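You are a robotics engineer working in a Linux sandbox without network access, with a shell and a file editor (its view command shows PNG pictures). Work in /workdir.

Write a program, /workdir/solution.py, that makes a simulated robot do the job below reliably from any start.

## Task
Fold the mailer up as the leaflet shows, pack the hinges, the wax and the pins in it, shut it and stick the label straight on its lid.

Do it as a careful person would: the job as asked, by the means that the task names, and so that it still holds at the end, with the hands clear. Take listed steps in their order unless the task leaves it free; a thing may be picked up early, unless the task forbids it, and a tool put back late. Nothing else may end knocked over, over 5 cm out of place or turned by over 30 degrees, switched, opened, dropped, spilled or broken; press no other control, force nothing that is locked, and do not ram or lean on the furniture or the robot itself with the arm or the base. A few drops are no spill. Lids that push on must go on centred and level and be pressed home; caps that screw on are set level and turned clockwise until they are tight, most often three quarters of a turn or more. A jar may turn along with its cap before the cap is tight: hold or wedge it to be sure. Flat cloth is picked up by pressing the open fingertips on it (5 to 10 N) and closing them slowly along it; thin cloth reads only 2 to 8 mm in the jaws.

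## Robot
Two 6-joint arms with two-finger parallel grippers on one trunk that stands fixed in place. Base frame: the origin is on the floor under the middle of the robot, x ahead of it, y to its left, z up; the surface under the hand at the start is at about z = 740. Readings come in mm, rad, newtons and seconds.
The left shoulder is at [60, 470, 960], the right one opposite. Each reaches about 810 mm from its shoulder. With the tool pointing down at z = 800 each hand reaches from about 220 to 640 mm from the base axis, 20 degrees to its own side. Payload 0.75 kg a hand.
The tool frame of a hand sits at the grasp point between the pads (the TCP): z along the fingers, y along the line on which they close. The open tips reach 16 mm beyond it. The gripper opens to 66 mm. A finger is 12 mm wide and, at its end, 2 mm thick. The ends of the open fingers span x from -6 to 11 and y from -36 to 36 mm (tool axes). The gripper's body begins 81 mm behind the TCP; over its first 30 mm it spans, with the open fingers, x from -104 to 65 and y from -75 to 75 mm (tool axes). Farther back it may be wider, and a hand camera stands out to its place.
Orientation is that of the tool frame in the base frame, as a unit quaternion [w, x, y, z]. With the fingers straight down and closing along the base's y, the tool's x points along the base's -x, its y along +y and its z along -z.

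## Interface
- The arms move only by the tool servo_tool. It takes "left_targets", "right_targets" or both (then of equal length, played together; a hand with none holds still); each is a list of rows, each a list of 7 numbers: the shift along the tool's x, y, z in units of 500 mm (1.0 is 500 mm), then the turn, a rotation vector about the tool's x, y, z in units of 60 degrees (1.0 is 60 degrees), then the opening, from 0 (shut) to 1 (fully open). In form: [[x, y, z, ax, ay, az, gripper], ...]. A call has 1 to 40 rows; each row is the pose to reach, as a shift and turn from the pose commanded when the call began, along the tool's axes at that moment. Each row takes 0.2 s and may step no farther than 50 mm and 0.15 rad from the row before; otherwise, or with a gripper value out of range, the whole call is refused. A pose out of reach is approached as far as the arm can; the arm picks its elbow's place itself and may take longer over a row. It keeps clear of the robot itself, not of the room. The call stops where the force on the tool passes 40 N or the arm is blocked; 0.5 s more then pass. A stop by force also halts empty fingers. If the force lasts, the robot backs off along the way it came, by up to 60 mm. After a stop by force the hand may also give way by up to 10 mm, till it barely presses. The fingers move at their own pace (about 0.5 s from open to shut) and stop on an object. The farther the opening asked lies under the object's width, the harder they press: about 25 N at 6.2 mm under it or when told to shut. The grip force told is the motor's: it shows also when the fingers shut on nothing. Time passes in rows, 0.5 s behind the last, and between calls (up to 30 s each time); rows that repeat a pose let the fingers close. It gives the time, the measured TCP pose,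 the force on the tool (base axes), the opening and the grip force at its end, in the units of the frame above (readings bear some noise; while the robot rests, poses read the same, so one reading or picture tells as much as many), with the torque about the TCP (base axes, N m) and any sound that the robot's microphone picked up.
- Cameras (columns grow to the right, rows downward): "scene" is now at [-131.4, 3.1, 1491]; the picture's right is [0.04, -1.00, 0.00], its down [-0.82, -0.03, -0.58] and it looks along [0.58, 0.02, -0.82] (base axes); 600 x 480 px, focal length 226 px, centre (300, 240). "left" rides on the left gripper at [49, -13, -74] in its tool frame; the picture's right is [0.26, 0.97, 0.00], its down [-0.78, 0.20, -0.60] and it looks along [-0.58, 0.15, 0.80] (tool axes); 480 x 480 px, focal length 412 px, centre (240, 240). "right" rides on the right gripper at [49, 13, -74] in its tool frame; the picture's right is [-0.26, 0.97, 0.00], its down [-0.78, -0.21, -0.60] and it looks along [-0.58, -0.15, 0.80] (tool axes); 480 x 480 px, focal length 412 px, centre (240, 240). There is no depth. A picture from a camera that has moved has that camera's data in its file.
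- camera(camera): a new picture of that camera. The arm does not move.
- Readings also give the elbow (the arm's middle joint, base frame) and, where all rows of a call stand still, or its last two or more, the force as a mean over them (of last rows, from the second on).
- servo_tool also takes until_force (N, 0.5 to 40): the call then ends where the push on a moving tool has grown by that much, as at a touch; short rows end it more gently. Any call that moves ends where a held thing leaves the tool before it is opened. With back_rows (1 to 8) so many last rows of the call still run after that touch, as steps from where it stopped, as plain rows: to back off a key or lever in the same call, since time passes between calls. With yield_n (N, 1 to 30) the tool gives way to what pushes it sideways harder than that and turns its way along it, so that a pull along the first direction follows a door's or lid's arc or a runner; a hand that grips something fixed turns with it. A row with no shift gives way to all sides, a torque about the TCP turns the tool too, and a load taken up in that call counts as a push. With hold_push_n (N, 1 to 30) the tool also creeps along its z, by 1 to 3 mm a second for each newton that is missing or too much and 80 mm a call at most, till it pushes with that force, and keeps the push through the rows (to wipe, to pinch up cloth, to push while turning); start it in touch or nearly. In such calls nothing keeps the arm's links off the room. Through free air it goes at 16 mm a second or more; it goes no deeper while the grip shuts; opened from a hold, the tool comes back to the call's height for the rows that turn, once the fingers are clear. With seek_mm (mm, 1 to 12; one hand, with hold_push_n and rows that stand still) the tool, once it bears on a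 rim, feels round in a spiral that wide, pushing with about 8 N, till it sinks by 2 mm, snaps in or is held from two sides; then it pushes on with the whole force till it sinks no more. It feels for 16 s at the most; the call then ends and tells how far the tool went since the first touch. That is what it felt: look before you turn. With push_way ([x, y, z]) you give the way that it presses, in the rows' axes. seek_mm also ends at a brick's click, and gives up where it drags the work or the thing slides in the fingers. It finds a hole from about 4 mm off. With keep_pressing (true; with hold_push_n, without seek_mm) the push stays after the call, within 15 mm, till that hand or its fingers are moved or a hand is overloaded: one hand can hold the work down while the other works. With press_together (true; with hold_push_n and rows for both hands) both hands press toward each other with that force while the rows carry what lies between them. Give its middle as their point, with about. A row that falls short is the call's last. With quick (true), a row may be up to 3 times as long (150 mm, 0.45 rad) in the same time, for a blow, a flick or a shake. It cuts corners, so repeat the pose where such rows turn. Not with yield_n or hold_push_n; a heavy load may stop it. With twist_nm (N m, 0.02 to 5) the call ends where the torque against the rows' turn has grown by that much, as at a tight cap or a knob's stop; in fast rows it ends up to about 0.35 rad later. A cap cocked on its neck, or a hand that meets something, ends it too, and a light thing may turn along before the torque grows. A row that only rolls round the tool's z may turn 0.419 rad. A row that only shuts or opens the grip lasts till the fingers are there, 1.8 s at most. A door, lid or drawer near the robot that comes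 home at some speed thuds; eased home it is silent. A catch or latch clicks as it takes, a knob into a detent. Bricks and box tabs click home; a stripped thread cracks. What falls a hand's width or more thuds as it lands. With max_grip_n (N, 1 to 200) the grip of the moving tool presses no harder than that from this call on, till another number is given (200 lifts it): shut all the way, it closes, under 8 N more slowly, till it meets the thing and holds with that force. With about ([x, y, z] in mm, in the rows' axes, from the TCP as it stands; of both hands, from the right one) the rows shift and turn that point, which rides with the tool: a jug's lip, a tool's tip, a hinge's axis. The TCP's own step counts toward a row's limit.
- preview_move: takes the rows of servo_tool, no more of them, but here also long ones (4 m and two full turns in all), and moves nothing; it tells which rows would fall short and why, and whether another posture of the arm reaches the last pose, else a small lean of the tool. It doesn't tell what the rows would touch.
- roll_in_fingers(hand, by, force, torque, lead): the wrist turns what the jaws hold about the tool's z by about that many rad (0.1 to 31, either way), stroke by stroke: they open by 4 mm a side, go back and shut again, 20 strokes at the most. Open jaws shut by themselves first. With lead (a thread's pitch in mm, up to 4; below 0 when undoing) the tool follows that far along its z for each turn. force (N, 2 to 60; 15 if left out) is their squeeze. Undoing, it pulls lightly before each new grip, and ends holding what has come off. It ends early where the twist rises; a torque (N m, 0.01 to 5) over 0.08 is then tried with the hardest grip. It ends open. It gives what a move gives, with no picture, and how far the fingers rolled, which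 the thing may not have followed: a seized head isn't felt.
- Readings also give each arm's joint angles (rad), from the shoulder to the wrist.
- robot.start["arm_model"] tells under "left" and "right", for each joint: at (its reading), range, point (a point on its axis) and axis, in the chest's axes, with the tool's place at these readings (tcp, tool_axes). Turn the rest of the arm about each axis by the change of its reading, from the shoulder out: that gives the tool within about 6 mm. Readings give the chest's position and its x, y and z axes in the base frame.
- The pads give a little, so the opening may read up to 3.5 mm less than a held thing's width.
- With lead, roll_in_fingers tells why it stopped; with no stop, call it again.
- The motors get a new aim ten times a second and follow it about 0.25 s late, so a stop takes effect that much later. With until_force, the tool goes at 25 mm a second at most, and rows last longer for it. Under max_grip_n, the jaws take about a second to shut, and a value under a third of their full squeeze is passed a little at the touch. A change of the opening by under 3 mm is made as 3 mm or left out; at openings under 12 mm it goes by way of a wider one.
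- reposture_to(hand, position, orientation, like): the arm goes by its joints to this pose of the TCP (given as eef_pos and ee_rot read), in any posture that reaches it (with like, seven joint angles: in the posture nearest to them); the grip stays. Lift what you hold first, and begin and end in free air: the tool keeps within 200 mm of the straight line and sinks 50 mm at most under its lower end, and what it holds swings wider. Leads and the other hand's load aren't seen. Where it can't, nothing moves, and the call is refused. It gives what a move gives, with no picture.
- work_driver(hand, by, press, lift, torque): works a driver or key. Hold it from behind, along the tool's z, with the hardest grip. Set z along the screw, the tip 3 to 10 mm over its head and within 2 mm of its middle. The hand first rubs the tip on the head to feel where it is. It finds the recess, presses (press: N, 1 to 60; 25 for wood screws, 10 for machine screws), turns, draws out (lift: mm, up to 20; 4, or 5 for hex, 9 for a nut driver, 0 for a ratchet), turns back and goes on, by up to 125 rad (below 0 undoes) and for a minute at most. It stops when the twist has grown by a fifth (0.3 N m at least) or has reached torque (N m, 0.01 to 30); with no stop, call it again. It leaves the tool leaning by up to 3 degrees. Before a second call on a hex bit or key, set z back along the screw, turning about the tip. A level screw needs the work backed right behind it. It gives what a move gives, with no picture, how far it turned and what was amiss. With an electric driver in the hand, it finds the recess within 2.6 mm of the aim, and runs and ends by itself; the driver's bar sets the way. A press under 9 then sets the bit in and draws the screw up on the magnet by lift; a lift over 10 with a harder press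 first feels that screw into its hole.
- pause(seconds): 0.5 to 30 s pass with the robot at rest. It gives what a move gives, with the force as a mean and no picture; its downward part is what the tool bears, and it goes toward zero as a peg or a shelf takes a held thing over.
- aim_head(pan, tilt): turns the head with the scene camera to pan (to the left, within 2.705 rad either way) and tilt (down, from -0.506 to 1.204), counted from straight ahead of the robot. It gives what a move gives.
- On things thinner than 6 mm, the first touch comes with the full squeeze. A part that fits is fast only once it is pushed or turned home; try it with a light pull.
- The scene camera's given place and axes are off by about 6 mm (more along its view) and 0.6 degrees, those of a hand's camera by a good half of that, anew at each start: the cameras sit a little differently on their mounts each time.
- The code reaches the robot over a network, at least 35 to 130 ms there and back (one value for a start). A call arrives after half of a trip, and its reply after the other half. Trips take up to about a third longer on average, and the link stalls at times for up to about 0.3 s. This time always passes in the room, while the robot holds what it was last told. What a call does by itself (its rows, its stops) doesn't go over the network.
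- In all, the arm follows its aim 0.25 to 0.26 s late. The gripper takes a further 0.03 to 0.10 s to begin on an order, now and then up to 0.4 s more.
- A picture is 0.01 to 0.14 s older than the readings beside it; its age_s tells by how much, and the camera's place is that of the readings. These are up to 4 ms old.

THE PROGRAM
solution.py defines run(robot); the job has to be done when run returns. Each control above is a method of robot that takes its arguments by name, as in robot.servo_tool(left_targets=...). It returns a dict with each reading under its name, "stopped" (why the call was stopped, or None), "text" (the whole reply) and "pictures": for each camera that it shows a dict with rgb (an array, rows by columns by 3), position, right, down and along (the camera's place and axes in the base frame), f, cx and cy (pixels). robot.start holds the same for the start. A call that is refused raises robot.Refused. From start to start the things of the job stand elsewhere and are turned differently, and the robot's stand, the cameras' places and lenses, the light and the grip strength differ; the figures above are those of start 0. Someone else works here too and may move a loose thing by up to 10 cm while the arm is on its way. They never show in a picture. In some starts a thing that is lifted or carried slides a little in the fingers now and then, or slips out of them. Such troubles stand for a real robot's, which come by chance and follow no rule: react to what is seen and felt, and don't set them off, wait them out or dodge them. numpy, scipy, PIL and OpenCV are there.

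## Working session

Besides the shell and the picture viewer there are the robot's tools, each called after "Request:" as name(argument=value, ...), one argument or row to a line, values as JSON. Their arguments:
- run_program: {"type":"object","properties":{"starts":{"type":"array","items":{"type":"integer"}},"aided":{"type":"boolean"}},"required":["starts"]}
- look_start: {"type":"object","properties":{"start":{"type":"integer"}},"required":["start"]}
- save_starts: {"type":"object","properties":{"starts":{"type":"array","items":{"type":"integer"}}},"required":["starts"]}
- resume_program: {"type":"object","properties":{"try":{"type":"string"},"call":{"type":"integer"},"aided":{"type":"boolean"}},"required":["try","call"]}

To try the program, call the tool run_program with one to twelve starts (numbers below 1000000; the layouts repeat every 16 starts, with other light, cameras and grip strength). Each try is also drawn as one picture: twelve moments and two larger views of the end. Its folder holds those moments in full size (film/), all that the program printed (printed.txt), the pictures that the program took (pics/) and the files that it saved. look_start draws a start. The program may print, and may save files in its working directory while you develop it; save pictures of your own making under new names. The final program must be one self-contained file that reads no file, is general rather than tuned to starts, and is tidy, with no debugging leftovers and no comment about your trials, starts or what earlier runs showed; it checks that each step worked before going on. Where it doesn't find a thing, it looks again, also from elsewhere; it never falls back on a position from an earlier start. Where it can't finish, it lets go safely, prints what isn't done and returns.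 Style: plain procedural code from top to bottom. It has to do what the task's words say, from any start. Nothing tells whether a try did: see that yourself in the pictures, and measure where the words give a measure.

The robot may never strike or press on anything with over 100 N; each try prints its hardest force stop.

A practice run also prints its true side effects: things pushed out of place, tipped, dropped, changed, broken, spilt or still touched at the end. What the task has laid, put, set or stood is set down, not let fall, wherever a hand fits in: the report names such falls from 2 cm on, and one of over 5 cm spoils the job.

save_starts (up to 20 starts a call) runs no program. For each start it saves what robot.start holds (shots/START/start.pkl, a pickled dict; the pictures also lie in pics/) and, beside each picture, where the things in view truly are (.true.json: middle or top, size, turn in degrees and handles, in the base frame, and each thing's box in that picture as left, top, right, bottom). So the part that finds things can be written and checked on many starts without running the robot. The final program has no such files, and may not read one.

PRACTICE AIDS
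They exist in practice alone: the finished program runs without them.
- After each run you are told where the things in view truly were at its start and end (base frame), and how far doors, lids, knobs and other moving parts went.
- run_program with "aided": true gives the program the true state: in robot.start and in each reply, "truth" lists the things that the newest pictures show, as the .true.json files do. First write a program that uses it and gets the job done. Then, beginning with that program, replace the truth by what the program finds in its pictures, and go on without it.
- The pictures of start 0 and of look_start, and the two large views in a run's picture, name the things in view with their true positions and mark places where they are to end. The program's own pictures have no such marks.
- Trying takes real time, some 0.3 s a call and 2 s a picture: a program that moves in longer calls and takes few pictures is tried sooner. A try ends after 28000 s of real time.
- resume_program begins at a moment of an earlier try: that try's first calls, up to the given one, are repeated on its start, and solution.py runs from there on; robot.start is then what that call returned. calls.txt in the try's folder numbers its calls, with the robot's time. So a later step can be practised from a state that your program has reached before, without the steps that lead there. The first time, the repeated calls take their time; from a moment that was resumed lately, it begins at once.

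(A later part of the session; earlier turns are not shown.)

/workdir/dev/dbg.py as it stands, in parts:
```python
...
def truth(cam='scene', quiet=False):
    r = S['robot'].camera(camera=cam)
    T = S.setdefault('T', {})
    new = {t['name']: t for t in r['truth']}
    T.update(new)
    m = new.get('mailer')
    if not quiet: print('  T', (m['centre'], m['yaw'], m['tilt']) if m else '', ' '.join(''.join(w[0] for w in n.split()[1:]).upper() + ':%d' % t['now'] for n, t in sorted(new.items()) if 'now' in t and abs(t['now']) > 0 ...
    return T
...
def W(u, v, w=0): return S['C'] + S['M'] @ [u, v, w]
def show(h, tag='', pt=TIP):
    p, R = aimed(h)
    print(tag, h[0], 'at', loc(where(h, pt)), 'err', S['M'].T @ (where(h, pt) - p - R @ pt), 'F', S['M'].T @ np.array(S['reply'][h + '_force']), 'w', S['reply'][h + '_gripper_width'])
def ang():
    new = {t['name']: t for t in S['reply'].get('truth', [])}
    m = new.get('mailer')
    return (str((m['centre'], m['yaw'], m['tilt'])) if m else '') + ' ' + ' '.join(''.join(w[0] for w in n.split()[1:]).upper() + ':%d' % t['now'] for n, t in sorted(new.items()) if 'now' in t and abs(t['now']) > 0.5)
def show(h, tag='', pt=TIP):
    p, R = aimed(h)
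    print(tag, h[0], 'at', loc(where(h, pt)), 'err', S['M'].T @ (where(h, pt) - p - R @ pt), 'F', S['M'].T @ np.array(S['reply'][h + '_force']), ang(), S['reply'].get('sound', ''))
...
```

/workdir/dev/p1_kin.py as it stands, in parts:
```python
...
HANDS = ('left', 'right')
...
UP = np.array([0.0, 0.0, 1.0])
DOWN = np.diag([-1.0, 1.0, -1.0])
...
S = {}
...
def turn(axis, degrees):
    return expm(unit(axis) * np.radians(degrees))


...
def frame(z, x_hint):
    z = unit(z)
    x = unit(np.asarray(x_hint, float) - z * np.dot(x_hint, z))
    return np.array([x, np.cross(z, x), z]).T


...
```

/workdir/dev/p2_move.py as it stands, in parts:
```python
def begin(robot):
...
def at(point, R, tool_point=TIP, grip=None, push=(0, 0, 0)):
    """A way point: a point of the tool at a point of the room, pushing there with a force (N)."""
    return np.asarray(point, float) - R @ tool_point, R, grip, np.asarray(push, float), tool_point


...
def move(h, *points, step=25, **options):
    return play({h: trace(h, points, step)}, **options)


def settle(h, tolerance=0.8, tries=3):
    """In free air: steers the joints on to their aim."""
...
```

```bash
cd /workdir; ls; ls dev runs; cat dev/p1_kin.py; cat dev/p2_move.py; cat dev/dbg.py; cat dev/t1.py; cat dev/mk.sh
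```

```text
all_scene.png
dev
m.png
m2.png
pics
runs
shots
solution.py
start0
dev:
base0.py
cal1.py
cals.pkl
dbg.py
err0.py
err1.py
err2.py
fit0.py
fits.pkl
geo.py
kin.py
mk.sh
mont.py
p1_kin.py
p2_move.py
stiff.py
t1.py
v1.py
v2.py

runs:
002_start4
003_start0
004_start4
005_start4
006_start4
007_start13
007_start4
007_start7
008_start7
009_start7
010_start7
011_start7
012_start7
import numpy as np
import cv2
from scipy.ndimage import map_coordinates
from scipy.optimize import least_squares
from scipy.spatial.transform import Rotation as Rot

HANDS = ('left', 'right')
SIDE = {'left': 1, 'right': -1}
TABLE = 740.0
UP = np.array([0.0, 0.0, 1.0])
DOWN = np.diag([-1.0, 1.0, -1.0])
JOINTS = [0, 1, 3, 4, 5, 6]
LIMITS = np.array([[-3.0, 3.0], [-1.75, 1.19], [0.25, 3.0], [-2.95, 2.95], [-1.75, 2.12], [-2.95, 2.95]])
STIFFNESS = np.array([50.0, 265.0, 227.0, 14.0, 40.0, 10.0])
TIP = np.array([2.0, 0.0, 16.0])
S = {}


class Failed(Exception):
    pass


def unit(v):
    v = np.asarray(v, float)
    return v / np.linalg.norm(v)


def expm(v):
    return cv2.Rodrigues(np.asarray(v, float))[0]


def logm(R):
    return Rot.from_matrix(R).as_rotvec()


def turn(axis, degrees):
    return expm(unit(axis) * np.radians(degrees))


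def rot_y(a):
    c, s = np.cos(a), np.sin(a)
    return np.array([[c, 0, s], [0, 1, 0], [-s, 0, c]])


def rot_z(a):
    c, s = np.cos(a), np.sin(a)
    return np.array([[c, -s, 0], [s, c, 0], [0, 0, 1]])


def wrap(a, period=2 * np.pi):
    return (a + period / 2) % period - period / 2


def frame(z, x_hint):
    z = unit(z)
    x = unit(np.asarray(x_hint, float) - z * np.dot(x_hint, z))
    return np.array([x, np.cross(z, x), z]).T


def shoulder(h):
    return np.array([60.0, 470.0 * SIDE[h], 960.0])


def fk(h, q):
    s = -SIDE[h]
    upper = rot_z(s * q[0]) @ rot_y(q[1])
    fore = upper @ rot_y(q[2])
    R = fore @ rot_z(s * q[3]) @ rot_y(q[4]) @ rot_z(s * q[5])
    return shoulder(h) + upper @ [59.55, 0, 300] + 300 * fore[:, 2] + 200 * R[:, 2], R


def ik(h, p, R, like=None):
    s = -SIDE[h]
    d = p - 200 * R[:, 2] - shoulder(h)
    upper, crank = np.hypot(59.55, 300), np.arctan2(59.55, 300)
    bend = np.arccos(np.clip((d @ d - upper ** 2 - 300 ** 2) / (600 * upper), -1, 1))
    waist = np.arctan2(d[1], d[0])
    lean = np.arctan2(np.hypot(d[0], d[1]), d[2]) - np.arctan2(300 * np.sin(bend), upper + 300 * np.cos(bend)) - crank
    W = (rot_z(waist) @ rot_y(lean + bend + crank)).T @ R
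    a, b, c = np.arctan2(W[1, 2], W[0, 2]), np.arccos(np.clip(W[2, 2], -1, 1)), np.arctan2(W[2, 1], -W[2, 0])
    q = np.array([s * waist, lean, bend + crank, s * a, b, s * c])
    if like is None:
        return q
    both = [q, q * [1, 1, 1, 1, -1, 1] + [0, 0, 0, np.pi, 0, np.pi]]
    return min((like + wrap(x - like) for x in both), key=lambda x: np.abs(x - like).sum())


def true_fk(h, q, cal=None):
    """The tool's real pose at these joint readings; cal holds joint zeros, shoulder and camera mount errors."""
    cal = S['cal'][h] if cal is None else cal
    p, R = fk(h, q + cal[:6])
    B = expm(cal[9:12])
    return B @ (p - shoulder(h)) + shoulder(h) + cal[6:9], B @ R


def true_ik(h, p, R, like=None):
    cal = S['cal'][h]
    B = expm(cal[9:12])
    near = None if like is None else like + cal[:6]
    return ik(h, B.T @ (p - shoulder(h) - cal[6:9]) + shoulder(h), B.T @ R, near) - cal[:6]


def read_pose(reply, h):
    w, x, y, z = reply[h + '_ee_rot']
    return np.array(reply[h + '_eef_pos'], float), Rot.from_quat([x, y, z, w]).as_matrix()


def joints(h, reply=None):
    reply = S['reply'] if reply is None else reply
    return ik(h, *read_pose(reply, h), np.array(reply[h + '_joint angles'])[JOINTS])


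def where(h, point=TIP):
    p, R = true_fk(h, joints(h))
    return p + R @ point


def jacobian(h, q, point=np.zeros(3)):
    """How a point of the tool moves (mm) and the tool turns for each joint's radian."""
    s = -SIDE[h]
    upper = rot_z(s * q[0]) @ rot_y(q[1])
    fore = upper @ rot_y(q[2])
    rolled = fore @ rot_z(s * q[3])
    p, R = fk(h, q)
    elbow, wrist = shoulder(h) + upper @ [59.55, 0, 300], p - 200 * R[:, 2]
    axes = np.array([s * UP, upper[:, 1], upper[:, 1], s * fore[:, 2], rolled[:, 1], s * R[:, 2]])
    pivots = np.array([shoulder(h), shoulder(h), elbow, wrist, wrist, wrist])
    return np.vstack([np.cross(axes, p + R @ point - pivots).T, axes.T])


def begin(robot):
    S.update(robot=robot, reply=robot.start, cal={}, sent={}, aim={}, grip={}, push={}, way={}, sag={}, lag={}, mount={})
    for h in HANDS:
        p, R = read_pose(robot.start, h)
        pic = robot.start['pictures'][h]
        S['cal'][h] = np.zeros(18)
        S['sent'][h] = (p, R)
        S['aim'][h] = joints(h)
        S['grip'][h] = 1.0
        S['push'][h] = np.zeros(3)
        S['way'][h] = np.zeros(6)
        S['sag'][h] = np.radians([0, 0.35, -0.05, 0, 0.1, 0])
        S['lag'][h] = np.radians([0.1, 0.8, 0.5, 0.15, 0.28, 0.15])
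        S['mount'][h] = (R.T @ (pic['position'] - p), R.T @ pic_axes(pic))


def pic_axes(pic):
    return Rot.from_matrix(np.array([pic['right'], pic['down'], pic['along']]).T).as_matrix()


def aimed(h):
    return true_fk(h, S['aim'][h])


def at(point, R, tool_point=TIP, grip=None, push=(0, 0, 0)):
    """A way point: a point of the tool at a point of the room, pushing there with a force (N)."""
    return np.asarray(point, float) - R @ tool_point, R, grip, np.asarray(push, float), tool_point


def trace(h, points, step):
    """Rows of joint angles, opening and extra deflection along straight lines through the way points."""
    q, grip, push = S['aim'][h], S['grip'][h], S['push'][h]
    p, R = true_fk(h, q)
    rows = []
    for p1, R1, grip1, push1, tool_point in points:
        spin = logm(R.T @ R1)
        a, b = p + R @ tool_point, p1 + R1 @ tool_point
        n = int(np.ceil(max(1, np.linalg.norm(b - a) / step, np.linalg.norm(spin) / min(0.11, step / 120), np.linalg.norm(push1 - push) / 4)))
        grip = grip if grip1 is None else grip1
        for t in np.arange(1, n + 1) / n:
            Rt, force = R @ expm(spin * t), push + (push1 - push) * t
            q = true_ik(h, a + (b - a) * t - Rt @ tool_point, Rt, q)
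            rows.append((q, grip, force, jacobian(h, q, tool_point)[:3].T @ force / 1000 / STIFFNESS))
        p, R, push = p1, R1, push1
    return rows


def play(rows, slack=False, **options):
    """Sends rows to one or both arms, leading each joint by the lag that its friction causes."""
    count = max(len(r) for r in rows.values())
    for first in range(0, count, 40):
        targets, ends = {}, {}
        for h in rows:
            p0, R0 = S['sent'][h]
            q0, way, out = S['aim'][h], S['way'][h], []
            for i in range(first, min(first + 40, count)):
                q, grip, force, deflection = rows[h][min(i, len(rows[h]) - 1)]
                way = np.zeros(6) if slack else np.clip(way + (q - q0) / np.radians(0.06), -1, 1)
                p, R = fk(h, q + way * S['lag'][h] - S['sag'][h] + deflection)
                out.append([*map(float, R0.T @ (p - p0) / 500), *map(float, logm(R0.T @ R) / np.radians(60)), float(grip)])
                q0 = q
            targets[h + '_targets'] = out
            ends[h] = ((p, R), q0, way, grip, force)
        S['reply'] = reply = S['robot'].servo_tool(**targets, **options)
        for h in rows:
            S['sent'][h], S['aim'][h], S['way'][h], S['grip'][h], S['push'][h] = ends[h]
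        if reply['stopped'] or 'short' in reply['text']:
            print('STOP', reply['text'].split('\n')[-1])
            for h in rows:
                S['sent'][h], S['aim'][h], S['push'][h] = read_pose(reply, h), joints(h), np.zeros(3)
            return False
    return True


def move(h, *points, step=25, **options):
    return play({h: trace(h, points, step)}, **options)


def settle(h, tolerance=0.8, tries=3):
    """In free air: steers the joints on to their aim."""
    goal, sag = S['aim'][h], S['sag'][h]
    for k in range(tries):
        q = joints(h)
        if np.linalg.norm(fk(h, goal)[0] - fk(h, q)[0]) < tolerance:
            break
        short = np.sign(goal - q) == np.sign(S['way'][h])
        S['sag'][h] = S['sag'][h] + np.clip(q - goal, -0.02, 0.02) * short
        S['aim'][h] = q
        play({h: [(goal, S['grip'][h], np.zeros(3), np.zeros(6))]})
    S['sag'][h] = sag


import pickle
np.set_printoptions(precision=1, suppress=True, linewidth=200)
def truth(cam='scene', quiet=False):
    r = S['robot'].camera(camera=cam)
    T = S.setdefault('T', {})
    new = {t['name']: t for t in r['truth']}
    T.update(new)
    m = new.get('mailer')
    if not quiet: print('  T', (m['centre'], m['yaw'], m['tilt']) if m else '', ' '.join(''.join(w[0] for w in n.split()[1:]).upper() + ':%d' % t['now'] for n, t in sorted(new.items()) if 'now' in t and abs(t['now']) > 0.5))
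    return T
def loc(p): return S['M'].T @ (p - S['C'])
def W(u, v, w=0): return S['C'] + S['M'] @ [u, v, w]
def show(h, tag='', pt=TIP):
    p, R = aimed(h)
    print(tag, h[0], 'at', loc(where(h, pt)), 'err', S['M'].T @ (where(h, pt) - p - R @ pt), 'F', S['M'].T @ np.array(S['reply'][h + '_force']), 'w', S['reply'][h + '_gripper_width'])
def ang():
    new = {t['name']: t for t in S['reply'].get('truth', [])}
    m = new.get('mailer')
    return (str((m['centre'], m['yaw'], m['tilt'])) if m else '') + ' ' + ' '.join(''.join(w[0] for w in n.split()[1:]).upper() + ':%d' % t['now'] for n, t in sorted(new.items()) if 'now' in t and abs(t['now']) > 0.5)
def show(h, tag='', pt=TIP):
    p, R = aimed(h)
    print(tag, h[0], 'at', loc(where(h, pt)), 'err', S['M'].T @ (where(h, pt) - p - R @ pt), 'F', S['M'].T @ np.array(S['reply'][h + '_force']), ang(), S['reply'].get('sound', ''))
LOG = []
_play = play
def play(rows, **o):
    ok = _play(rows, **o)
    for h in rows:
        LOG.append((h, ik(h, *S['sent'][h], joints(h)), joints(h), S['reply'][h + '_force'], S['reply'][h + '_torque'], S['way'][h].copy()))
    return ok
def sync():
    m = {t['name']: t for t in S['reply']['truth']}
    loc_ = {'back wall': (0, 54), 'front wall': (0, -54), 'left outer wall': (-98, 0), 'right outer wall': (98, 0)}
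    k = [n for n in loc_ if 'mailer ' + n in m]
    t = m['mailer']; S['C'] = np.r_[t['centre'][:2], 740.]
    y = np.radians(t['yaw'])
    if abs(wrap(y - np.arctan2(S['M'][1, 0], S['M'][0, 0]))) > np.radians(0.7): S['M'] = rot_z(y)

def run(robot):
    begin(robot)
    c = pickle.load(open('/workdir/dev/cals.pkl', 'rb'))[7]
    S['cal'] = {h: c[h] for h in HANDS}; S['C'], S['M'] = c['pose']; M = S['M']
    move('right', at([300, -300, 1000], DOWN))
    move('left', at([300, 300, 1000], DOWN))
    R = frame(M @ [-0.55, -0.1, -0.8], [-1, 0, 0])
    move('right', at(W(65, 25, 100), R, grip=0), at(W(65, 25, 10), R)); settle('right'); move('right', at(W(65, 25, 3), R, push=(0, 0, -16))); show('right')
    h = 'left'
    e = np.radians(78)
    R = frame(M @ [0.15, np.cos(e), -np.sin(e)], M @ [-1, 0, 0])
    R = frame(M @ [0, np.cos(e), -np.sin(e)], M @ [-1, 0, 0])
    ft = np.array([2, -33 * np.sign(R[2, 1]), 16.])
    move(h, at(W(-50, -115, 100), R, ft, 1)); truth('scene')
    def arc(a, r, f=0): 
        d = np.array([0, -np.cos(np.radians(a)), np.sin(np.radians(a))])
        return at(W(-50, -54, 0.5) + M @ d * r, R, ft, push=-f * M @ d)
    fw = lambda: {t['name']: t for t in S['reply']['truth']}['mailer front wall']['now']
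    for top in (30, 50, 70):
        move(h, at(W(-50, -112, 30), R, ft), at(W(-50, -112, 6), R, ft)); settle(h)
        move(h, at(W(-50, -112, 0), R, ft, push=(0, 0, -3))); show(h, 'down', ft)
        move(h, at(where(h, ft), R, ft), slack=True); show(h, 'slack', ft)
        move(h, arc(0, 55, 4), slack=True); show(h, 'in', ft)
        for a in [4] + list(range(10, top + 1, 20)):
            move(h, arc(a, 55, 3.5), step=5); show(h, a, ft)
        move(h, arc(top, 75)); show(h, 'off', ft)
        move(h, arc(top / 2, 75), arc(20, 75))
        if fw() > 14: break
    e = np.radians(55)
    R = frame(M @ [0, np.cos(e), -np.sin(e)], M @ [-1, 0, 0])
    move(h, arc(10, 75), arc(3, 65), arc(5, 45), step=10)
    for top in (60, 90, 110, 130, 150):
        move(h, *[arc(a, 45) for a in range(20, top + 1, 10)]); show(h, top, ft)
        move(h, *[arc(a, 45) for a in range(top, 19, -10)]); show(h, 'back', ft)
    S['reply'] = robot.pause(seconds=10); show(h)
    truth()
cd /workdir/dev; cat p[0-9]*_*.py dbg.py ${1:-t1.py} > ../solution.py
```

View /workdir/start0/pics/000_scene.png

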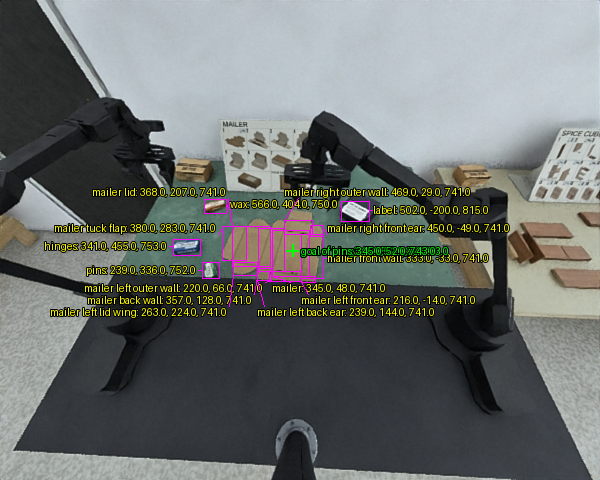

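```bash
cd /workdir; ls runs/012_start7 runs/012_start7/film runs/009_start7; cat runs/012_start7/printed.txt | cut -c1-220 | head -60; cat runs/009_start7/printed.txt | cut -c1-220 | head -60; python3 -c "
import json
d=json.load(open('shots/7/pics/000_scene.true.json'))
for t in (d if isinstance(d,list) else d.get('things',d)): print(t)
"
```

```text
runs/009_start7:
calls.txt
film
film.png
pics
printed.txt
solution.py

runs/012_start7:
calls.txt
film
film.png
pics
printed.txt
solution.py

runs/012_start7/film:
00_0s.png
01_16s.png
02_16s.png
03_28s.png
04_33s.png
05_44s.png
06_50s.png
07_60s.png
08_67s.png
09_79s.png
10_93s.png
11_94s.png
 r at [66.5 26.6  3.3] err [1.5 1.6 0.3] F [ 7.4 -2.4 27.1] ([365.0, 29.0, 741.0], -107.0, 0)  
  T ([365.0, 29.0, 741.0], -107.0, 0) 
down l at [ -52.3 -111.9   -1.2] err [-2.3  0.1 -1.2] F [-5.7 -6.8  9.6] ([365.0, 29.0, 741.0], -107.0, 0)  
slack l at [ -52.4 -111.8   -1.1] err [-0.   0.1  0.1] F [ 0.  -0.4  2.9] ([365.0, 29.0, 741.0], -107.0, 0)  
in l at [ -55.9 -105.3   -0.3] err [-5.9  3.7 -0.8] F [-2.5 -5.7 -1.5] ([367.0, 29.0, 741.0], -108.0, 0)  
4 l at [-57.3 -98.8   6.4] err [-7.3 10.1  2.1] F [ 0.3 -0.1 -2.6] ([368.0, 29.0, 741.0], -109.0, 0)  
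10 l at [-55.8 -95.4  12.1] err [-5.8 12.7  2. ] F [-0.2  0.6 -4. ] ([368.0, 29.0, 741.0], -109.0, 0)  
30 l at [-56.1 -90.2  28.4] err [-6.1 11.5  0.4] F [ 0.7 -1.3 -4.3] ([368.0, 29.0, 741.0], -109.0, 0)  
off l at [ -53.3 -116.7   36.2] err [-3.3  2.3 -1.8] F [ 4.   4.9 -2.8] ([368.0, 29.0, 741.0], -109.0, 0)  
down l at [ -52.5 -114.4   -1.3] err [-2.5 -2.4 -1.3] F [1.2 0.3 8.5] ([368.0, 29.0, 741.0], -109.0, 0)  
slack l at [ -52.5 -114.4   -1.3] err [0.  0.  0.1] F [ 0.5 -0.7  2. ] ([368.0, 29.0, 741.0], -109.0, 0)  
in l at [-57.5 -94.2   5.1] err [-7.5 14.8  4.6] F [-2.6 -4.   0.2] ([368.0, 29.0, 741.0], -109.0, 0)  
4 l at [-58.6 -95.6   6.9] err [-8.6 13.3  2.6] F [-0.5 -0.6 -2.9] ([368.0, 29.0, 741.0], -109.0, 0)  
10 l at [-56.7 -93.9  13.5] err [-6.7 14.2  3.5] F [ 1.4  2.1 -2.5] ([368.0, 29.0, 741.0], -109.0, 0)  
30 l at [-55.6 -90.1  29.1] err [-5.6 11.5  1.1] F [-0.5 -0.4 -3.4] ([368.0, 29.0, 741.0], -109.0, 0)  
50 l at [-55.6 -81.9  41.8] err [-5.6  7.5 -0.8] F [-0.1 -0.6 -4. ] ([368.0, 29.0, 741.0], -109.0, 0)  
off l at [-49.7 -99.7  57.3] err [ 0.3  2.6 -0.7] F [ 4.4  4.5 -2. ] ([368.0, 29.0, 741.0], -109.0, 0)  
down l at [ -52.  -113.5   -1.3] err [-2.  -1.5 -1.3] F [ 0.4 -0.3 11.5] ([368.0, 29.0, 741.0], -109.0, 0)  
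slack l at [ -52.  -113.5   -1.2] err [0.1 0.  0.2] F [ 0.2 -1.6  2.7] ([368.0, 29.0, 741.0], -109.0, 0)  
in l at [ -56.9 -101.7    1.2] err [-6.9  7.3  0.7] F [-2.7 -6.   0.3] ([369.0, 29.0, 741.0], -110.0, 0)  
4 l at [-56.9 -97.2   4.4] err [-6.9 11.7  0. ] F [-0.8 -1.2 -3.6] ([369.0, 29.0, 741.0], -110.0, 0)  
10 l at [-56.5 -95.3  11.8] err [-6.5 12.9  1.7] F [-0.3 -0.5 -3.8] ([369.0, 29.0, 741.0], -110.0, 0)  
30 l at [-56.4 -90.4  29.9] err [-6.4 11.3  1.9] F [ 0.   0.9 -3.3] ([369.0, 29.0, 741.0], -110.0, 0)  
50 l at [-56.5 -81.2  42. ] err [-6.5  8.2 -0.7] F [-0.6  0.1 -3.2] ([369.0, 29.0, 741.0], -110.0, 0)  
70 l at [-56.  -69.6  48.9] err [-6.   3.2 -3.3] F [-3.3 -5.   0.6] ([369.0, 29.0, 741.0], -110.0, 0)  
off l at [-51.1 -78.6  70.3] err [-1.1  1.  -0.6] F [ 4.1  4.  -2.8] ([369.0, 29.0, 741.0], -110.0, 0)  
STOP head pan, tilt: [-0.026, 0.86]
60 l at [-47.1 -82.4  38.2] err [ 2.9 -5.9 -1.3] F [-0.5 -0.1 -3.8] ([369.0, 29.0, 741.0], -110.0, 0)  
back l at [ -49.4 -100.8   15.2] err [ 0.6 -4.5 -0.7] F [0.6 0.7 1.6] ([369.0, 29.0, 741.0], -110.0, 0)  
90 l at [-48.8 -58.   43.3] err [ 1.2 -4.  -2.2] F [-3.  -3.2  1.6] ([369.0, 29.0, 741.0], -110.0, 0)  
back l at [ -49.1 -102.    13. ] err [ 0.9 -5.8 -2.9] F [1.2 0.5 1.9] ([369.0, 29.0, 741.0], -110.0, 0)  
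110 l at [-47.7 -42.2  42.1] err [ 2.3 -3.6 -0.7] F [-4.1 -3.3  1.4] ([369.0, 29.0, 741.0], -110.0, 0)  
back l at [ -49.1 -102.2   14.5] err [ 0.9 -5.9 -1.3] F [0.9 0.6 1.7] ([369.0, 29.0, 741.0], -110.0, 0)  
130 l at [-48.4 -30.7  32.8] err [ 1.6 -5.7 -2.2] F [-3.1 -4.1  1.9] ([369.0, 29.0, 741.0], -110.0, 0)  
back l at [ -49.8 -101.1   15. ] err [ 0.2 -4.8 -0.9] F [0.2 0.3 1.5] ([369.0, 29.0, 741.0], -110.0, 0)  
150 l at [-44.7 -21.6  21.8] err [ 5.3 -6.5 -1.2] F [-1.9 -2.8  2.5] ([369.0, 29.0, 741.0], -110.0, 0)  
back l at [ -49.8 -101.3   13.2] err [ 0.2 -5.1 -2.7] F [1.5 0.8 1.8] ([369.0, 29.0, 741.0], -110.0, 0)  
 l at [-50.1 -75.8  30.3] err [-0.1 -6.5 -4.5] F [-0.4 -0.8  1.9] ([370.0, 29.0, 741.0], -110.0, 0)  
  T ([370.0, 29.0, 741.0], -110.0, 0) 
 r at [-25.    1.9   4.3] err [-5.   1.9  7.3] F [ 7.3 -1.9  6.4] ([367.0, 32.0, 741.0], -107.0, 0)  
  T ([367.0, 33.0, 741.0], -107.0, 0) 
 l at [-224.7    0.     7.4] err [ 0.3  0.  -0.6] F [ 0.6 -7.1  3.1] ([367.0, 33.0, 741.0], -107.0, 0)  
(-225, -1) l at [-224.2    0.5    1. ] err [0.8 0.5 2. ] F [-2.  -6.   6.6] ([367.0, 33.0, 741.0], -107.0, 0)  
(-218, -1) l at [-223.9    1.2    0.7] err [-5.9  1.2  1.7] F [-3.9 -4.3  9. ] ([367.0, 33.0, 741.0], -107.0, 0)  
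(-213, -1) l at [-223.9    1.3    0.7] err [-10.9   1.3   1.7] F [-6.2 -6.3 11.5] ([367.0, 33.0, 741.0], -107.0, 0)  
(-210, -1) l at [-223.5    1.6    0.9] err [-13.5   1.6   1.9] F [-9.2 -9.7 14.9] ([367.0, 33.0, 741.0], -107.0, 0)  
(-207, -1) l at [-223.4    1.8    1. ] err [-16.4   1.8   2. ] F [ -9.9 -12.5  15.9] ([367.0, 33.0, 741.0], -107.0, 0)  
(-207, 2) l at [-219.1    2.3    1.1] err [-12.1   2.3  -0.9] F [-5.   3.4 -3.8] ([367.0, 33.0, 741.0], -107.0, 0)  
(-206, 5) l at [-219.     2.6    3.7] err [-13.    2.6  -1.3] F [-6.4  5.7 -3.8] ([367.0, 33.0, 741.0], -108.0, 0) LIW:0 LWT:0 
(-204, 10) l at [-218.3    2.8    8.3] err [-14.3   2.8  -1.7] F [-5.3  4.  -3.6] ([367.0, 32.0, 741.0], -108.0, 0) LIW:2 LOW:1 LWT:2 
(-196, 12) l at [-216.9    4.6    8.7] err [-20.9   4.6  -3.3] F [-8.6  2.  -2.7] ([367.0, 31.0, 741.0], -108.0, 0) LIW:3 LOW:0 LWT:2 
(-190, 20) l at [-208.9    5.3   18.8] err [-18.9   5.3  -1.2] F [-4.1  2.1 -3.2] ([366.0, 25.0, 741.0], -108.0, 0) LIW:7 LOW:1 LWT:7 
  T ([366.0, 25.0, 741.0], -108.0, 0) LIW:7 LOW:1 LWT:7
  T ([366.0, 24.0, 741.0], -108.0, 0) LIW:7 LOW:1 LWT:7
 l at [-213.9    9.4   41.2] err [ 0.8  1.5 -0.1] F [ 0.6 -4.9  1.8] ([365.0, 23.0, 741.0], -108.0, 0)  
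  T ([365.0, 23.0, 741.0], -108.0, 0) 
 l at [-225.3   -0.1    7.6] err [-0.3 -0.1 -0.4] F [-0.1  5.8 -3.4] ([365.0, 23.0, 741.0], -108.0, 0)  
(-225, -1) l at [-224.6    0.2   -0.4] err [0.4 0.2 0.6] F [-1.8 -0.  10.4] ([365.0, 23.0, 741.0], -108.0, 0)  
(-218, -1) l at [-224.3    0.4   -0.3] err [-6.3  0.4  0.7] F [ -4.7 -10.4  11.2] ([365.0, 23.0, 741.0], -108.0, 0)  
(-213, -1) l at [-223.3    1.5   -0.2] err [-10.3   1.5   0.8] F [ -5.3 -12.   10.3] ([365.0, 23.0, 741.0], -108.0, 0)  
(-210, -1) l at [-223.2    1.6   -0.2] err [-13.2   1.6   0.8] F [-5.9 -8.1 10.1] ([365.0, 23.0, 741.0], -108.0, 0)  
(-210, 2) l at [-210.7    0.3    0.8] err [-0.7  0.3 -1.2] F [-0.9 -0.4 -3.6] ([365.0, 23.0, 741.0], -108.0, 0)  
(-210, 5) l at [-210.7    0.8    3.9] err [-0.7  0.8 -1.1] F [ 0.5 -0.3 -3.3] ([365.0, 23.0, 741.0], -108.0, 0) LOW:0 
(-209, 10) l at [-210.7    1.2    9.5] err [-1.7  1.2 -0.5] F [-0.8 -1.2 -4.2] ([365.0, 23.0, 741.0], -108.0, 0) LOW:0 
(-206, 20) l at [-207.6    1.2   21.6] err [-1.6  1.2  1.6] F [-0.2 -0.8 -3.8] ([365.0, 23.0, 741.0], -108.0, 0) LOW:0 
(-200, 30) l at [-202.6    0.6   30.6] err [-2.6  0.6  0.6] F [ 0.5  0.7 -3.9] ([365.0, 23.0, 741.0], -108.0, 0) LOW:0 
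  T ([365.0, 23.0, 741.0], -108.0, 0) LOW:0
{'name': 'mailer', 'centre': [365.0, 29.0, 741.0], 'size': [196.0, 108.0, 3.0], 'yaw': -107.0, 'tilt': 0, 'foot_top_z': [740.0, 743.0], 'box': [252, 259, 318, 301]}
{'name': 'hinges', 'centre': [320.0, 397.0, 753.0], 'size': [88.0, 44.0, 26.0], 'yaw': -41.0, 'tilt': 0, 'foot_top_z': [740.0, 766.0], 'box': [149, 276, 185, 306]}
{'name': 'mailer inside', 'top': [369.0, 28.0, 743.0], 'size': [152.0, 81.0], 'yaw': -107.0}
{'name': 'wax', 'centre': [482.0, 465.0, 750.0], 'size': [85.0, 36.0, 20.0], 'yaw': -83.0, 'tilt': 0, 'foot_top_z': [740.0, 760.0], 'box': [148, 244, 177, 258]}
{'name': 'pins', 'centre': [619.0, 186.0, 752.0], 'size': [60.0, 40.0, 24.0], 'yaw': 80.0, 'tilt': 0, 'foot_top_z': [740.0, 764.0], 'box': [237, 216, 255, 229]}
{'name': 'label', 'centre': [417.0, -301.0, 815.0], 'size': [90.0, 70.0, 0.0], 'yaw': -75.0, 'tilt': 0, 'foot_top_z': [815.0, 816.0], 'box': [370, 241, 405, 263]}
{'name': 'mailer left inner wall', 'centre': [420.0, 207.0, 741.0], 'handles': [[426.0, 226.0, 741.0]], 'moves': 'turns', 'axis': [0.95, -0.3, 0.0], 'pivot': [412.0, 182.0, 741.0], 'now': 0.0, 'shut_open': [90.0, 0.0], 'box': [220, 253, 247, 280]}
{'name': 'mailer left wall top', 'centre': [411.0, 179.0, 741.0], 'moves': 'turns', 'axis': [0.95, -0.3, 0.0], 'pivot': [410.0, 175.0, 741.0], 'now': 0.0, 'shut_open': [90.0, 0.0], 'box': [235, 256, 249, 281]}
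{'name': 'mailer left front ear', 'centre': [324.0, 166.0, 741.0], 'handles': [[333.0, 182.0, 741.0]], 'moves': 'turns', 'axis': [0.95, -0.3, 0.0], 'pivot': [315.0, 144.0, 741.0], 'now': -0.0, 'shut_open': [90.0, 0.0], 'box': [233, 283, 252, 300]}
{'name': 'mailer left outer wall', 'centre': [402.0, 149.0, 741.0], 'moves': 'turns', 'axis': [0.95, -0.3, 0.0], 'pivot': [394.0, 123.0, 741.0], 'now': -0.0, 'shut_open': [90.0, 0.0], 'box': [236, 256, 264, 286]}
{'name': 'mailer right front ear', 'centre': [253.0, -61.0, 741.0], 'handles': [[251.0, -79.0, 741.0]], 'moves': 'turns', 'axis': [-0.95, 0.3, 0.0], 'pivot': [258.0, -37.0, 741.0], 'now': -0.0, 'shut_open': [90.0, 0.0], 'box': [305, 301, 325, 318]}
{'name': 'mailer right outer wall', 'centre': [327.0, -92.0, 741.0], 'moves': 'turns', 'axis': [-0.95, 0.3, 0.0], 'pivot': [336.0, -65.0, 741.0], 'now': -0.0, 'shut_open': [90.0, 0.0], 'box': [311, 273, 335, 306]}
{'name': 'mailer front wall', 'centre': [287.0, 53.0, 741.0], 'moves': 'turns', 'axis': [0.3, 0.95, 0.0], 'pivot': [313.0, 45.0, 741.0], 'now': 0.0, 'shut_open': [90.0, 0.0], 'box': [246, 286, 310, 317]}
{'name': 'mailer right wall top', 'centre': [318.0, -121.0, 741.0], 'moves': 'turns', 'axis': [-0.95, 0.3, 0.0], 'pivot': [319.0, -118.0, 741.0], 'now': 0.0, 'shut_open': [90.0, 0.0], 'box': [328, 277, 336, 305]}
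{'name': 'mailer left back ear', 'centre': [477.0, 118.0, 741.0], 'handles': [[478.0, 137.0, 741.0]], 'moves': 'turns', 'axis': [0.95, -0.3, 0.0], 'pivot': [472.0, 95.0, 741.0], 'now': 0.0, 'shut_open': [90.0, 0.0], 'box': [252, 247, 270, 259]}
{'name': 'mailer right inner wall', 'centre': [309.0, -150.0, 741.0], 'handles': [[304.0, -168.0, 741.0]], 'moves': 'turns', 'axis': [-0.95, 0.3, 0.0], 'pivot': [317.0, -124.0, 741.0], 'now': 0.0, 'shut_open': [90.0, 0.0], 'box': [330, 278, 353, 309]}
```

```bash
cd /workdir; python3 - <<'E'
s=open('dev/p2_move.py').read()
s=s.replace("""print('STOP', reply['text'].split('\\n')[-1])""","""print('STOP', reply['stopped'], [x for x in reply['text'].split('\\n') if 'short' in x])""")
open('dev/p2_move.py','w').write(s)
s=open('dev/dbg.py').read()
s=s.replace("""'F', S['M'].T @ np.array(S['reply'][h + '_force']), ang(), S['reply'].get('sound', ''))""","""'F', S['M'].T @ np.array(S['reply'][h + '_force']), 'g', S['reply'][h + '_gripper_width'], S['reply'][h + '_gripper_force'], ang(), S['reply'].get('sound', ''))""")
s+='''
def setup(robot, n):
    begin(robot)
    c = pickle.load(open('/workdir/dev/cals.pkl', 'rb'))[n]
    S['cal'] = {h: c[h] for h in HANDS}; S['C'], S['M'] = c['pose']
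    return S['M']
def now(name): return {t['name']: t for t in S['reply']['truth']}['mailer ' + name]['now']
'''
open('dev/dbg.py','w').write(s)
E
cat > dev/t1.py <<'E'

def run(robot):
    M = setup(robot, 7)
    move('right', at([300, -300, 1000], DOWN))
    move('left', at([300, 300, 1000], DOWN))
    h = 'left'
    def ori(a):
        return M @ turn([1, 0, 0], -a) @ M.T @ frame(-UP, M @ [-1, 0, 0])
    s = np.sign((M.T @ ori(0))[1, 1])
    inner = lambda w: np.array([2, s * w / 2, 16.])
    u = -35
    move(h, at(W(u, -47, 100), ori(-2.5), inner(66), 1)); truth('scene')
    for top in (25, 40, 55):
        move(h, at(W(u, -47, 40), ori(-2.5), inner(66), 1), at(W(u, -47, 10), ori(-2.5), inner(66), 1)); settle(h); show(h, 'above', inner(66))
        move(h, at(W(u, -47, 3), ori(-2.5), inner(66), push=(0, 0, -10))); show(h, 'down', inner(66)); show(h, ' outer', inner(-66))
        if top == 25: robot.camera(camera=h)
        move(h, at(W(u, -47, 3), ori(-2.5), inner(62), 59 / 66, push=(0, 0, -10))); show(h, 'pinch', inner(62)); show(h, ' outer', inner(-62))
        if top == 25: robot.camera(camera=h)
        for a in [2, 10] + list(range(25, top + 1, 15)):
            wd = np.sqrt(55 ** 2 + 7 ** 2 + 2 * 55 * 7 * np.cos(np.radians(a)))
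            move(h, at(W(u, -47, 3), ori(a), inner(wd), (wd - 3.5) / 66, push=(0, 0, -10))); show(h, a, inner(wd))
        robot.camera(camera=h)
        move(h, at(W(u, -47, 3), ori(top), inner(66), 1, push=(0, 0, -10))); show(h, 'open', inner(66))
        move(h, at(W(u, -47, 30), ori(top), inner(66), 1)); show(h, 'up', inner(66))
        truth()
        if now('front wall') > 4: break
E
sh dev/mk.sh
```

```text
(no output)
```

Request:
run_program(
  starts=[7],
  aided=true,
)

```text
start 7: the program ran to its end; ended at 49 s after 48 calls; force stops 0; side effects: parcel is still touched; picture: runs/013_start7/film.png
truly, at the start (base frame, mm): mailer middle [365.0, 29.0, 741.0], turned -107.0 degrees; hinges middle [320.0, 397.0, 753.0], turned -41.0 degrees; mailer inside top [369.0, 28.0, 743.0], turned -107.0 degrees; wax middle [482.0, 465.0, 750.0], turned -83.0 degrees; pins middle [619.0, 186.0, 752.0], turned 80.0 degrees; label middle [417.0, -301.0, 815.0], turned -75.0 degrees; mailer left inner wall middle [420.0, 207.0, 741.0], turned to 0.0 degrees (shut 90.0, open 0.0); mailer left wall top middle [411.0, 179.0, 741.0], turned to 0.0 degrees (shut 90.0, open 0.0); mailer left front ear middle [324.0, 166.0, 741.0], turned to -0.0 degrees (shut 90.0, open 0.0); mailer left outer wall middle [402.0, 149.0, 741.0], turned to -0.0 degrees (shut 90.0, open 0.0); mailer right front ear middle [253.0, -61.0, 741.0], turned to -0.0 degrees (shut 90.0, open 0.0); mailer right outer wall middle [327.0, -92.0, 741.0], turned to -0.0 degrees (shut 90.0, open 0.0); mailer front wall middle [287.0, 53.0, 741.0], turned to 0.0 degrees (shut 90.0, open 0.0); mailer right wall top middle [318.0, -121.0, 741.0], turned to 0.0 degrees (shut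 90.0, open 0.0); mailer left back ear middle [477.0, 118.0, 741.0], turned to 0.0 degrees (shut 90.0, open 0.0); mailer right inner wall middle [309.0, -150.0, 741.0], turned to 0.0 degrees (shut 90.0, open 0.0)
truly, at the end (base frame, mm): mailer middle [371.0, 25.0, 742.0], turned -108.0 degrees; hinges middle [320.0, 397.0, 753.0], turned -41.0 degrees; mailer inside top [375.0, 24.0, 743.0], turned -108.0 degrees; pins middle [619.0, 186.0, 752.0], turned 80.0 degrees; label middle [417.0, -301.0, 815.0], turned -75.0 degrees; mailer front wall middle [293.0, 50.0, 742.0], turned to 0.2 degrees (shut 90.0, open 0.0); mailer left front ear middle [331.0, 163.0, 742.0], turned to 0.1 degrees (shut 90.0, open 0.0); mailer left outer wall middle [409.0, 145.0, 742.0], turned to 0.2 degrees (shut 90.0, open 0.0); mailer left wall top middle [419.0, 175.0, 742.0], turned to 0.0 degrees (shut 90.0, open 0.0); mailer back wall middle [449.0, 1.0, 742.0], turned to -0.0 degrees (shut 90.0, open 0.0); mailer right front ear middle [259.0, -63.0, 742.0], turned to 0.1 degrees (shut 90.0, open 0.0); mailer left inner wall middle [428.0, 204.0, 742.0], turned to 0.0 degrees (shut 90.0, open 0.0); mailer left back ear middle [483.0, 114.0, 742.0], turned to 0.0 degrees (shut 90.0, open 0.0); mailer right outer wall middle [333.0, -95.0, 742.0], turned to 0.1 degrees (shut 90.0, open 0.0); mailer right wall top middle [323.0, -124.0, 742.0], turned to -0.0 degrees (shut 90.0, open 0.0); mailer right back ear middle [411.0, -112.0, 742.0], turned to 0.0 degrees (shut 90.0, open 0.0)
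truly, parts that move: mailer left inner wall turns from 90 (shut) to 0 (open) degrees: 0 at the start, 0 to 0 on the way, 0 at the end; mailer left wall top turns from 90 (shut) to 0 (open) degrees: 0 at the start, 0 to 0 on the way, 0 at the end; mailer left front ear turns from 90 (shut) to 0 (open) degrees: -0 at the start, -0 to 0.1 on the way, 0.1 at the end; mailer left outer wall turns from 90 (shut) to 0 (open) degrees: -0 at the start, -0 to 0.2 on the way, 0.2 at the end; mailer right front ear turns from 90 (shut) to 0 (open) degrees: -0 at the start, -0 to 0.1 on the way, 0.1 at the end; mailer right outer wall turns from 90 (shut) to 0 (open) degrees: -0 at the start, -0 to 0.1 on the way, 0.1 at the end; mailer front wall turns from 90 (shut) to 0 (open) degrees: 0 at the start, 0 to 4.9 on the way, 0.2 at the end; mailer right wall top turns from 90 (shut) to 0 (open) degrees: 0 at the start, 0 to 0 on the way, -0 at the end
1.9 -1.7] F [-6.4 -8.6 16.4] g 58.0 0.1 ([364.0, 30.0, 742.0], -107.0, 0)  
25 l at [-38.4 -47.    1.5] err [-3.4  0.  -1.5] F [-5.5 -8.7 16.6] g 57.6 0.0 ([365.0, 28.0, 741.0], -107.0, 0)  
40 l at [-37.7 -44.8   1.3] err [-2.7  2.2 -1.7] F [ -6.6 -13.2  20.6] g 56.6 0.0 ([367.0, 27.0, 741.0], -107.0, 0)  
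open l at [-37.3 -43.3   2. ] err [-2.3  3.7 -1. ] F [ 5.1  4.9 11.1] g 64.0 0.0 ([368.0, 26.0, 742.0], -108.0, 0)  
up l at [-38.9 -49.2  22.1] err [-3.9 -2.2 -7.9] F [ 0.4  0.4 -4.5] g 65.6 0.1 ([368.0, 27.0, 742.0], -108.0, 0)  
  T ([368.0, 27.0, 742.0], -108.0, 0) 
above l at [-35.4 -48.5   9.6] err [-0.4 -1.5 -0.4] F [-1.3 -3.  -0.6] g 65.6 0.0 ([368.0, 27.0, 742.0], -108.0, 0)  
down l at [-36.2 -47.6   1.8] err [-1.2 -0.6 -1.2] F [-3.  -4.1 13.6] g 65.2 0.1 ([368.0, 27.0, 742.0], -108.0, 0)  
 outer l at [ -35.5 -113.5   -0.7] err [-0.5 -0.6 -0.8] F [-3.  -4.1 13.6] g 65.2 0.1 ([368.0, 27.0, 742.0], -108.0, 0)  
pinch l at [-36.4 -48.    1.6] err [-1.4 -1.  -1.4] F [-3.2 -5.7 13.1] g 59.0 0.1 ([367.0, 27.0, 742.0], -108.0, 0)  
 outer l at [ -35.7 -109.9   -0.6] err [-0.7 -1.  -0.9] F [-3.2 -5.7 13.1] g 59.0 0.1 ([367.0, 27.0, 742.0], -108.0, 0)  
2 l at [-36.3 -48.    2. ] err [-1.3 -1.  -1. ] F [-3.3 -4.3 13.9] g 58.8 0.3 ([367.0, 27.0, 742.0], -108.0, 0)  
10 l at [-36.5 -47.6   1.8] err [-1.5 -0.6 -1.2] F [-2.9 -6.  13.9] g 58.6 0.1 ([367.0, 27.0, 742.0], -108.0, 0)  
25 l at [-36.2 -47.5   1.4] err [-1.2 -0.5 -1.6] F [-3.7 -9.7 16. ] g 57.6 0.0 ([367.0, 27.0, 742.0], -108.0, 0)  
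40 l at [-35.8 -45.8   1.2] err [-0.8  1.2 -1.8] F [ -5.  -11.1  20.7] g 56.8 0.0 ([369.0, 26.0, 742.0], -108.0, 0)  
STOP None ['left hand out of reach, approached as far as the arm can: row 2 (row 2: joint 2 at its end (1 is at the shoulder); short by 5.0 mm and 0.087 rad)']
55 l at [-35.8 -45.3   1.4] err [ 0. -0.  0.] F [-3.6 -9.2 19. ] g 56.6 0.1 ([369.0, 26.0, 742.0], -108.0, 0)  
STOP None ['left hand out of reach, approached as far as the arm can: row 1 (row 1: joint 2 at its end (1 is at the shoulder); short by 6.0 mm and 0.052 rad)']
open l at [-35.6 -43.1   1.5] err [-0.  0.  0.] F [ -5.6 -12.   22.7] g 62.8 0.1 ([371.0, 25.0, 742.0], -108.0, 0)  
STOP None ['left hand out of reach, approached as far as the arm can: row 1 (row 1: joint 2 at its end (1 is at the shoulder); short by 12.0 mm and 0.087 rad)']
up l at [-35.5 -43.1   1.6] err [ 0. -0.  0.] F [-1.  -6.4 20.4] g 62.8 0.1 ([371.0, 25.0, 742.0], -108.0, 0)  
  T ([371.0, 25.0, 742.0], -108.0, 0)
```

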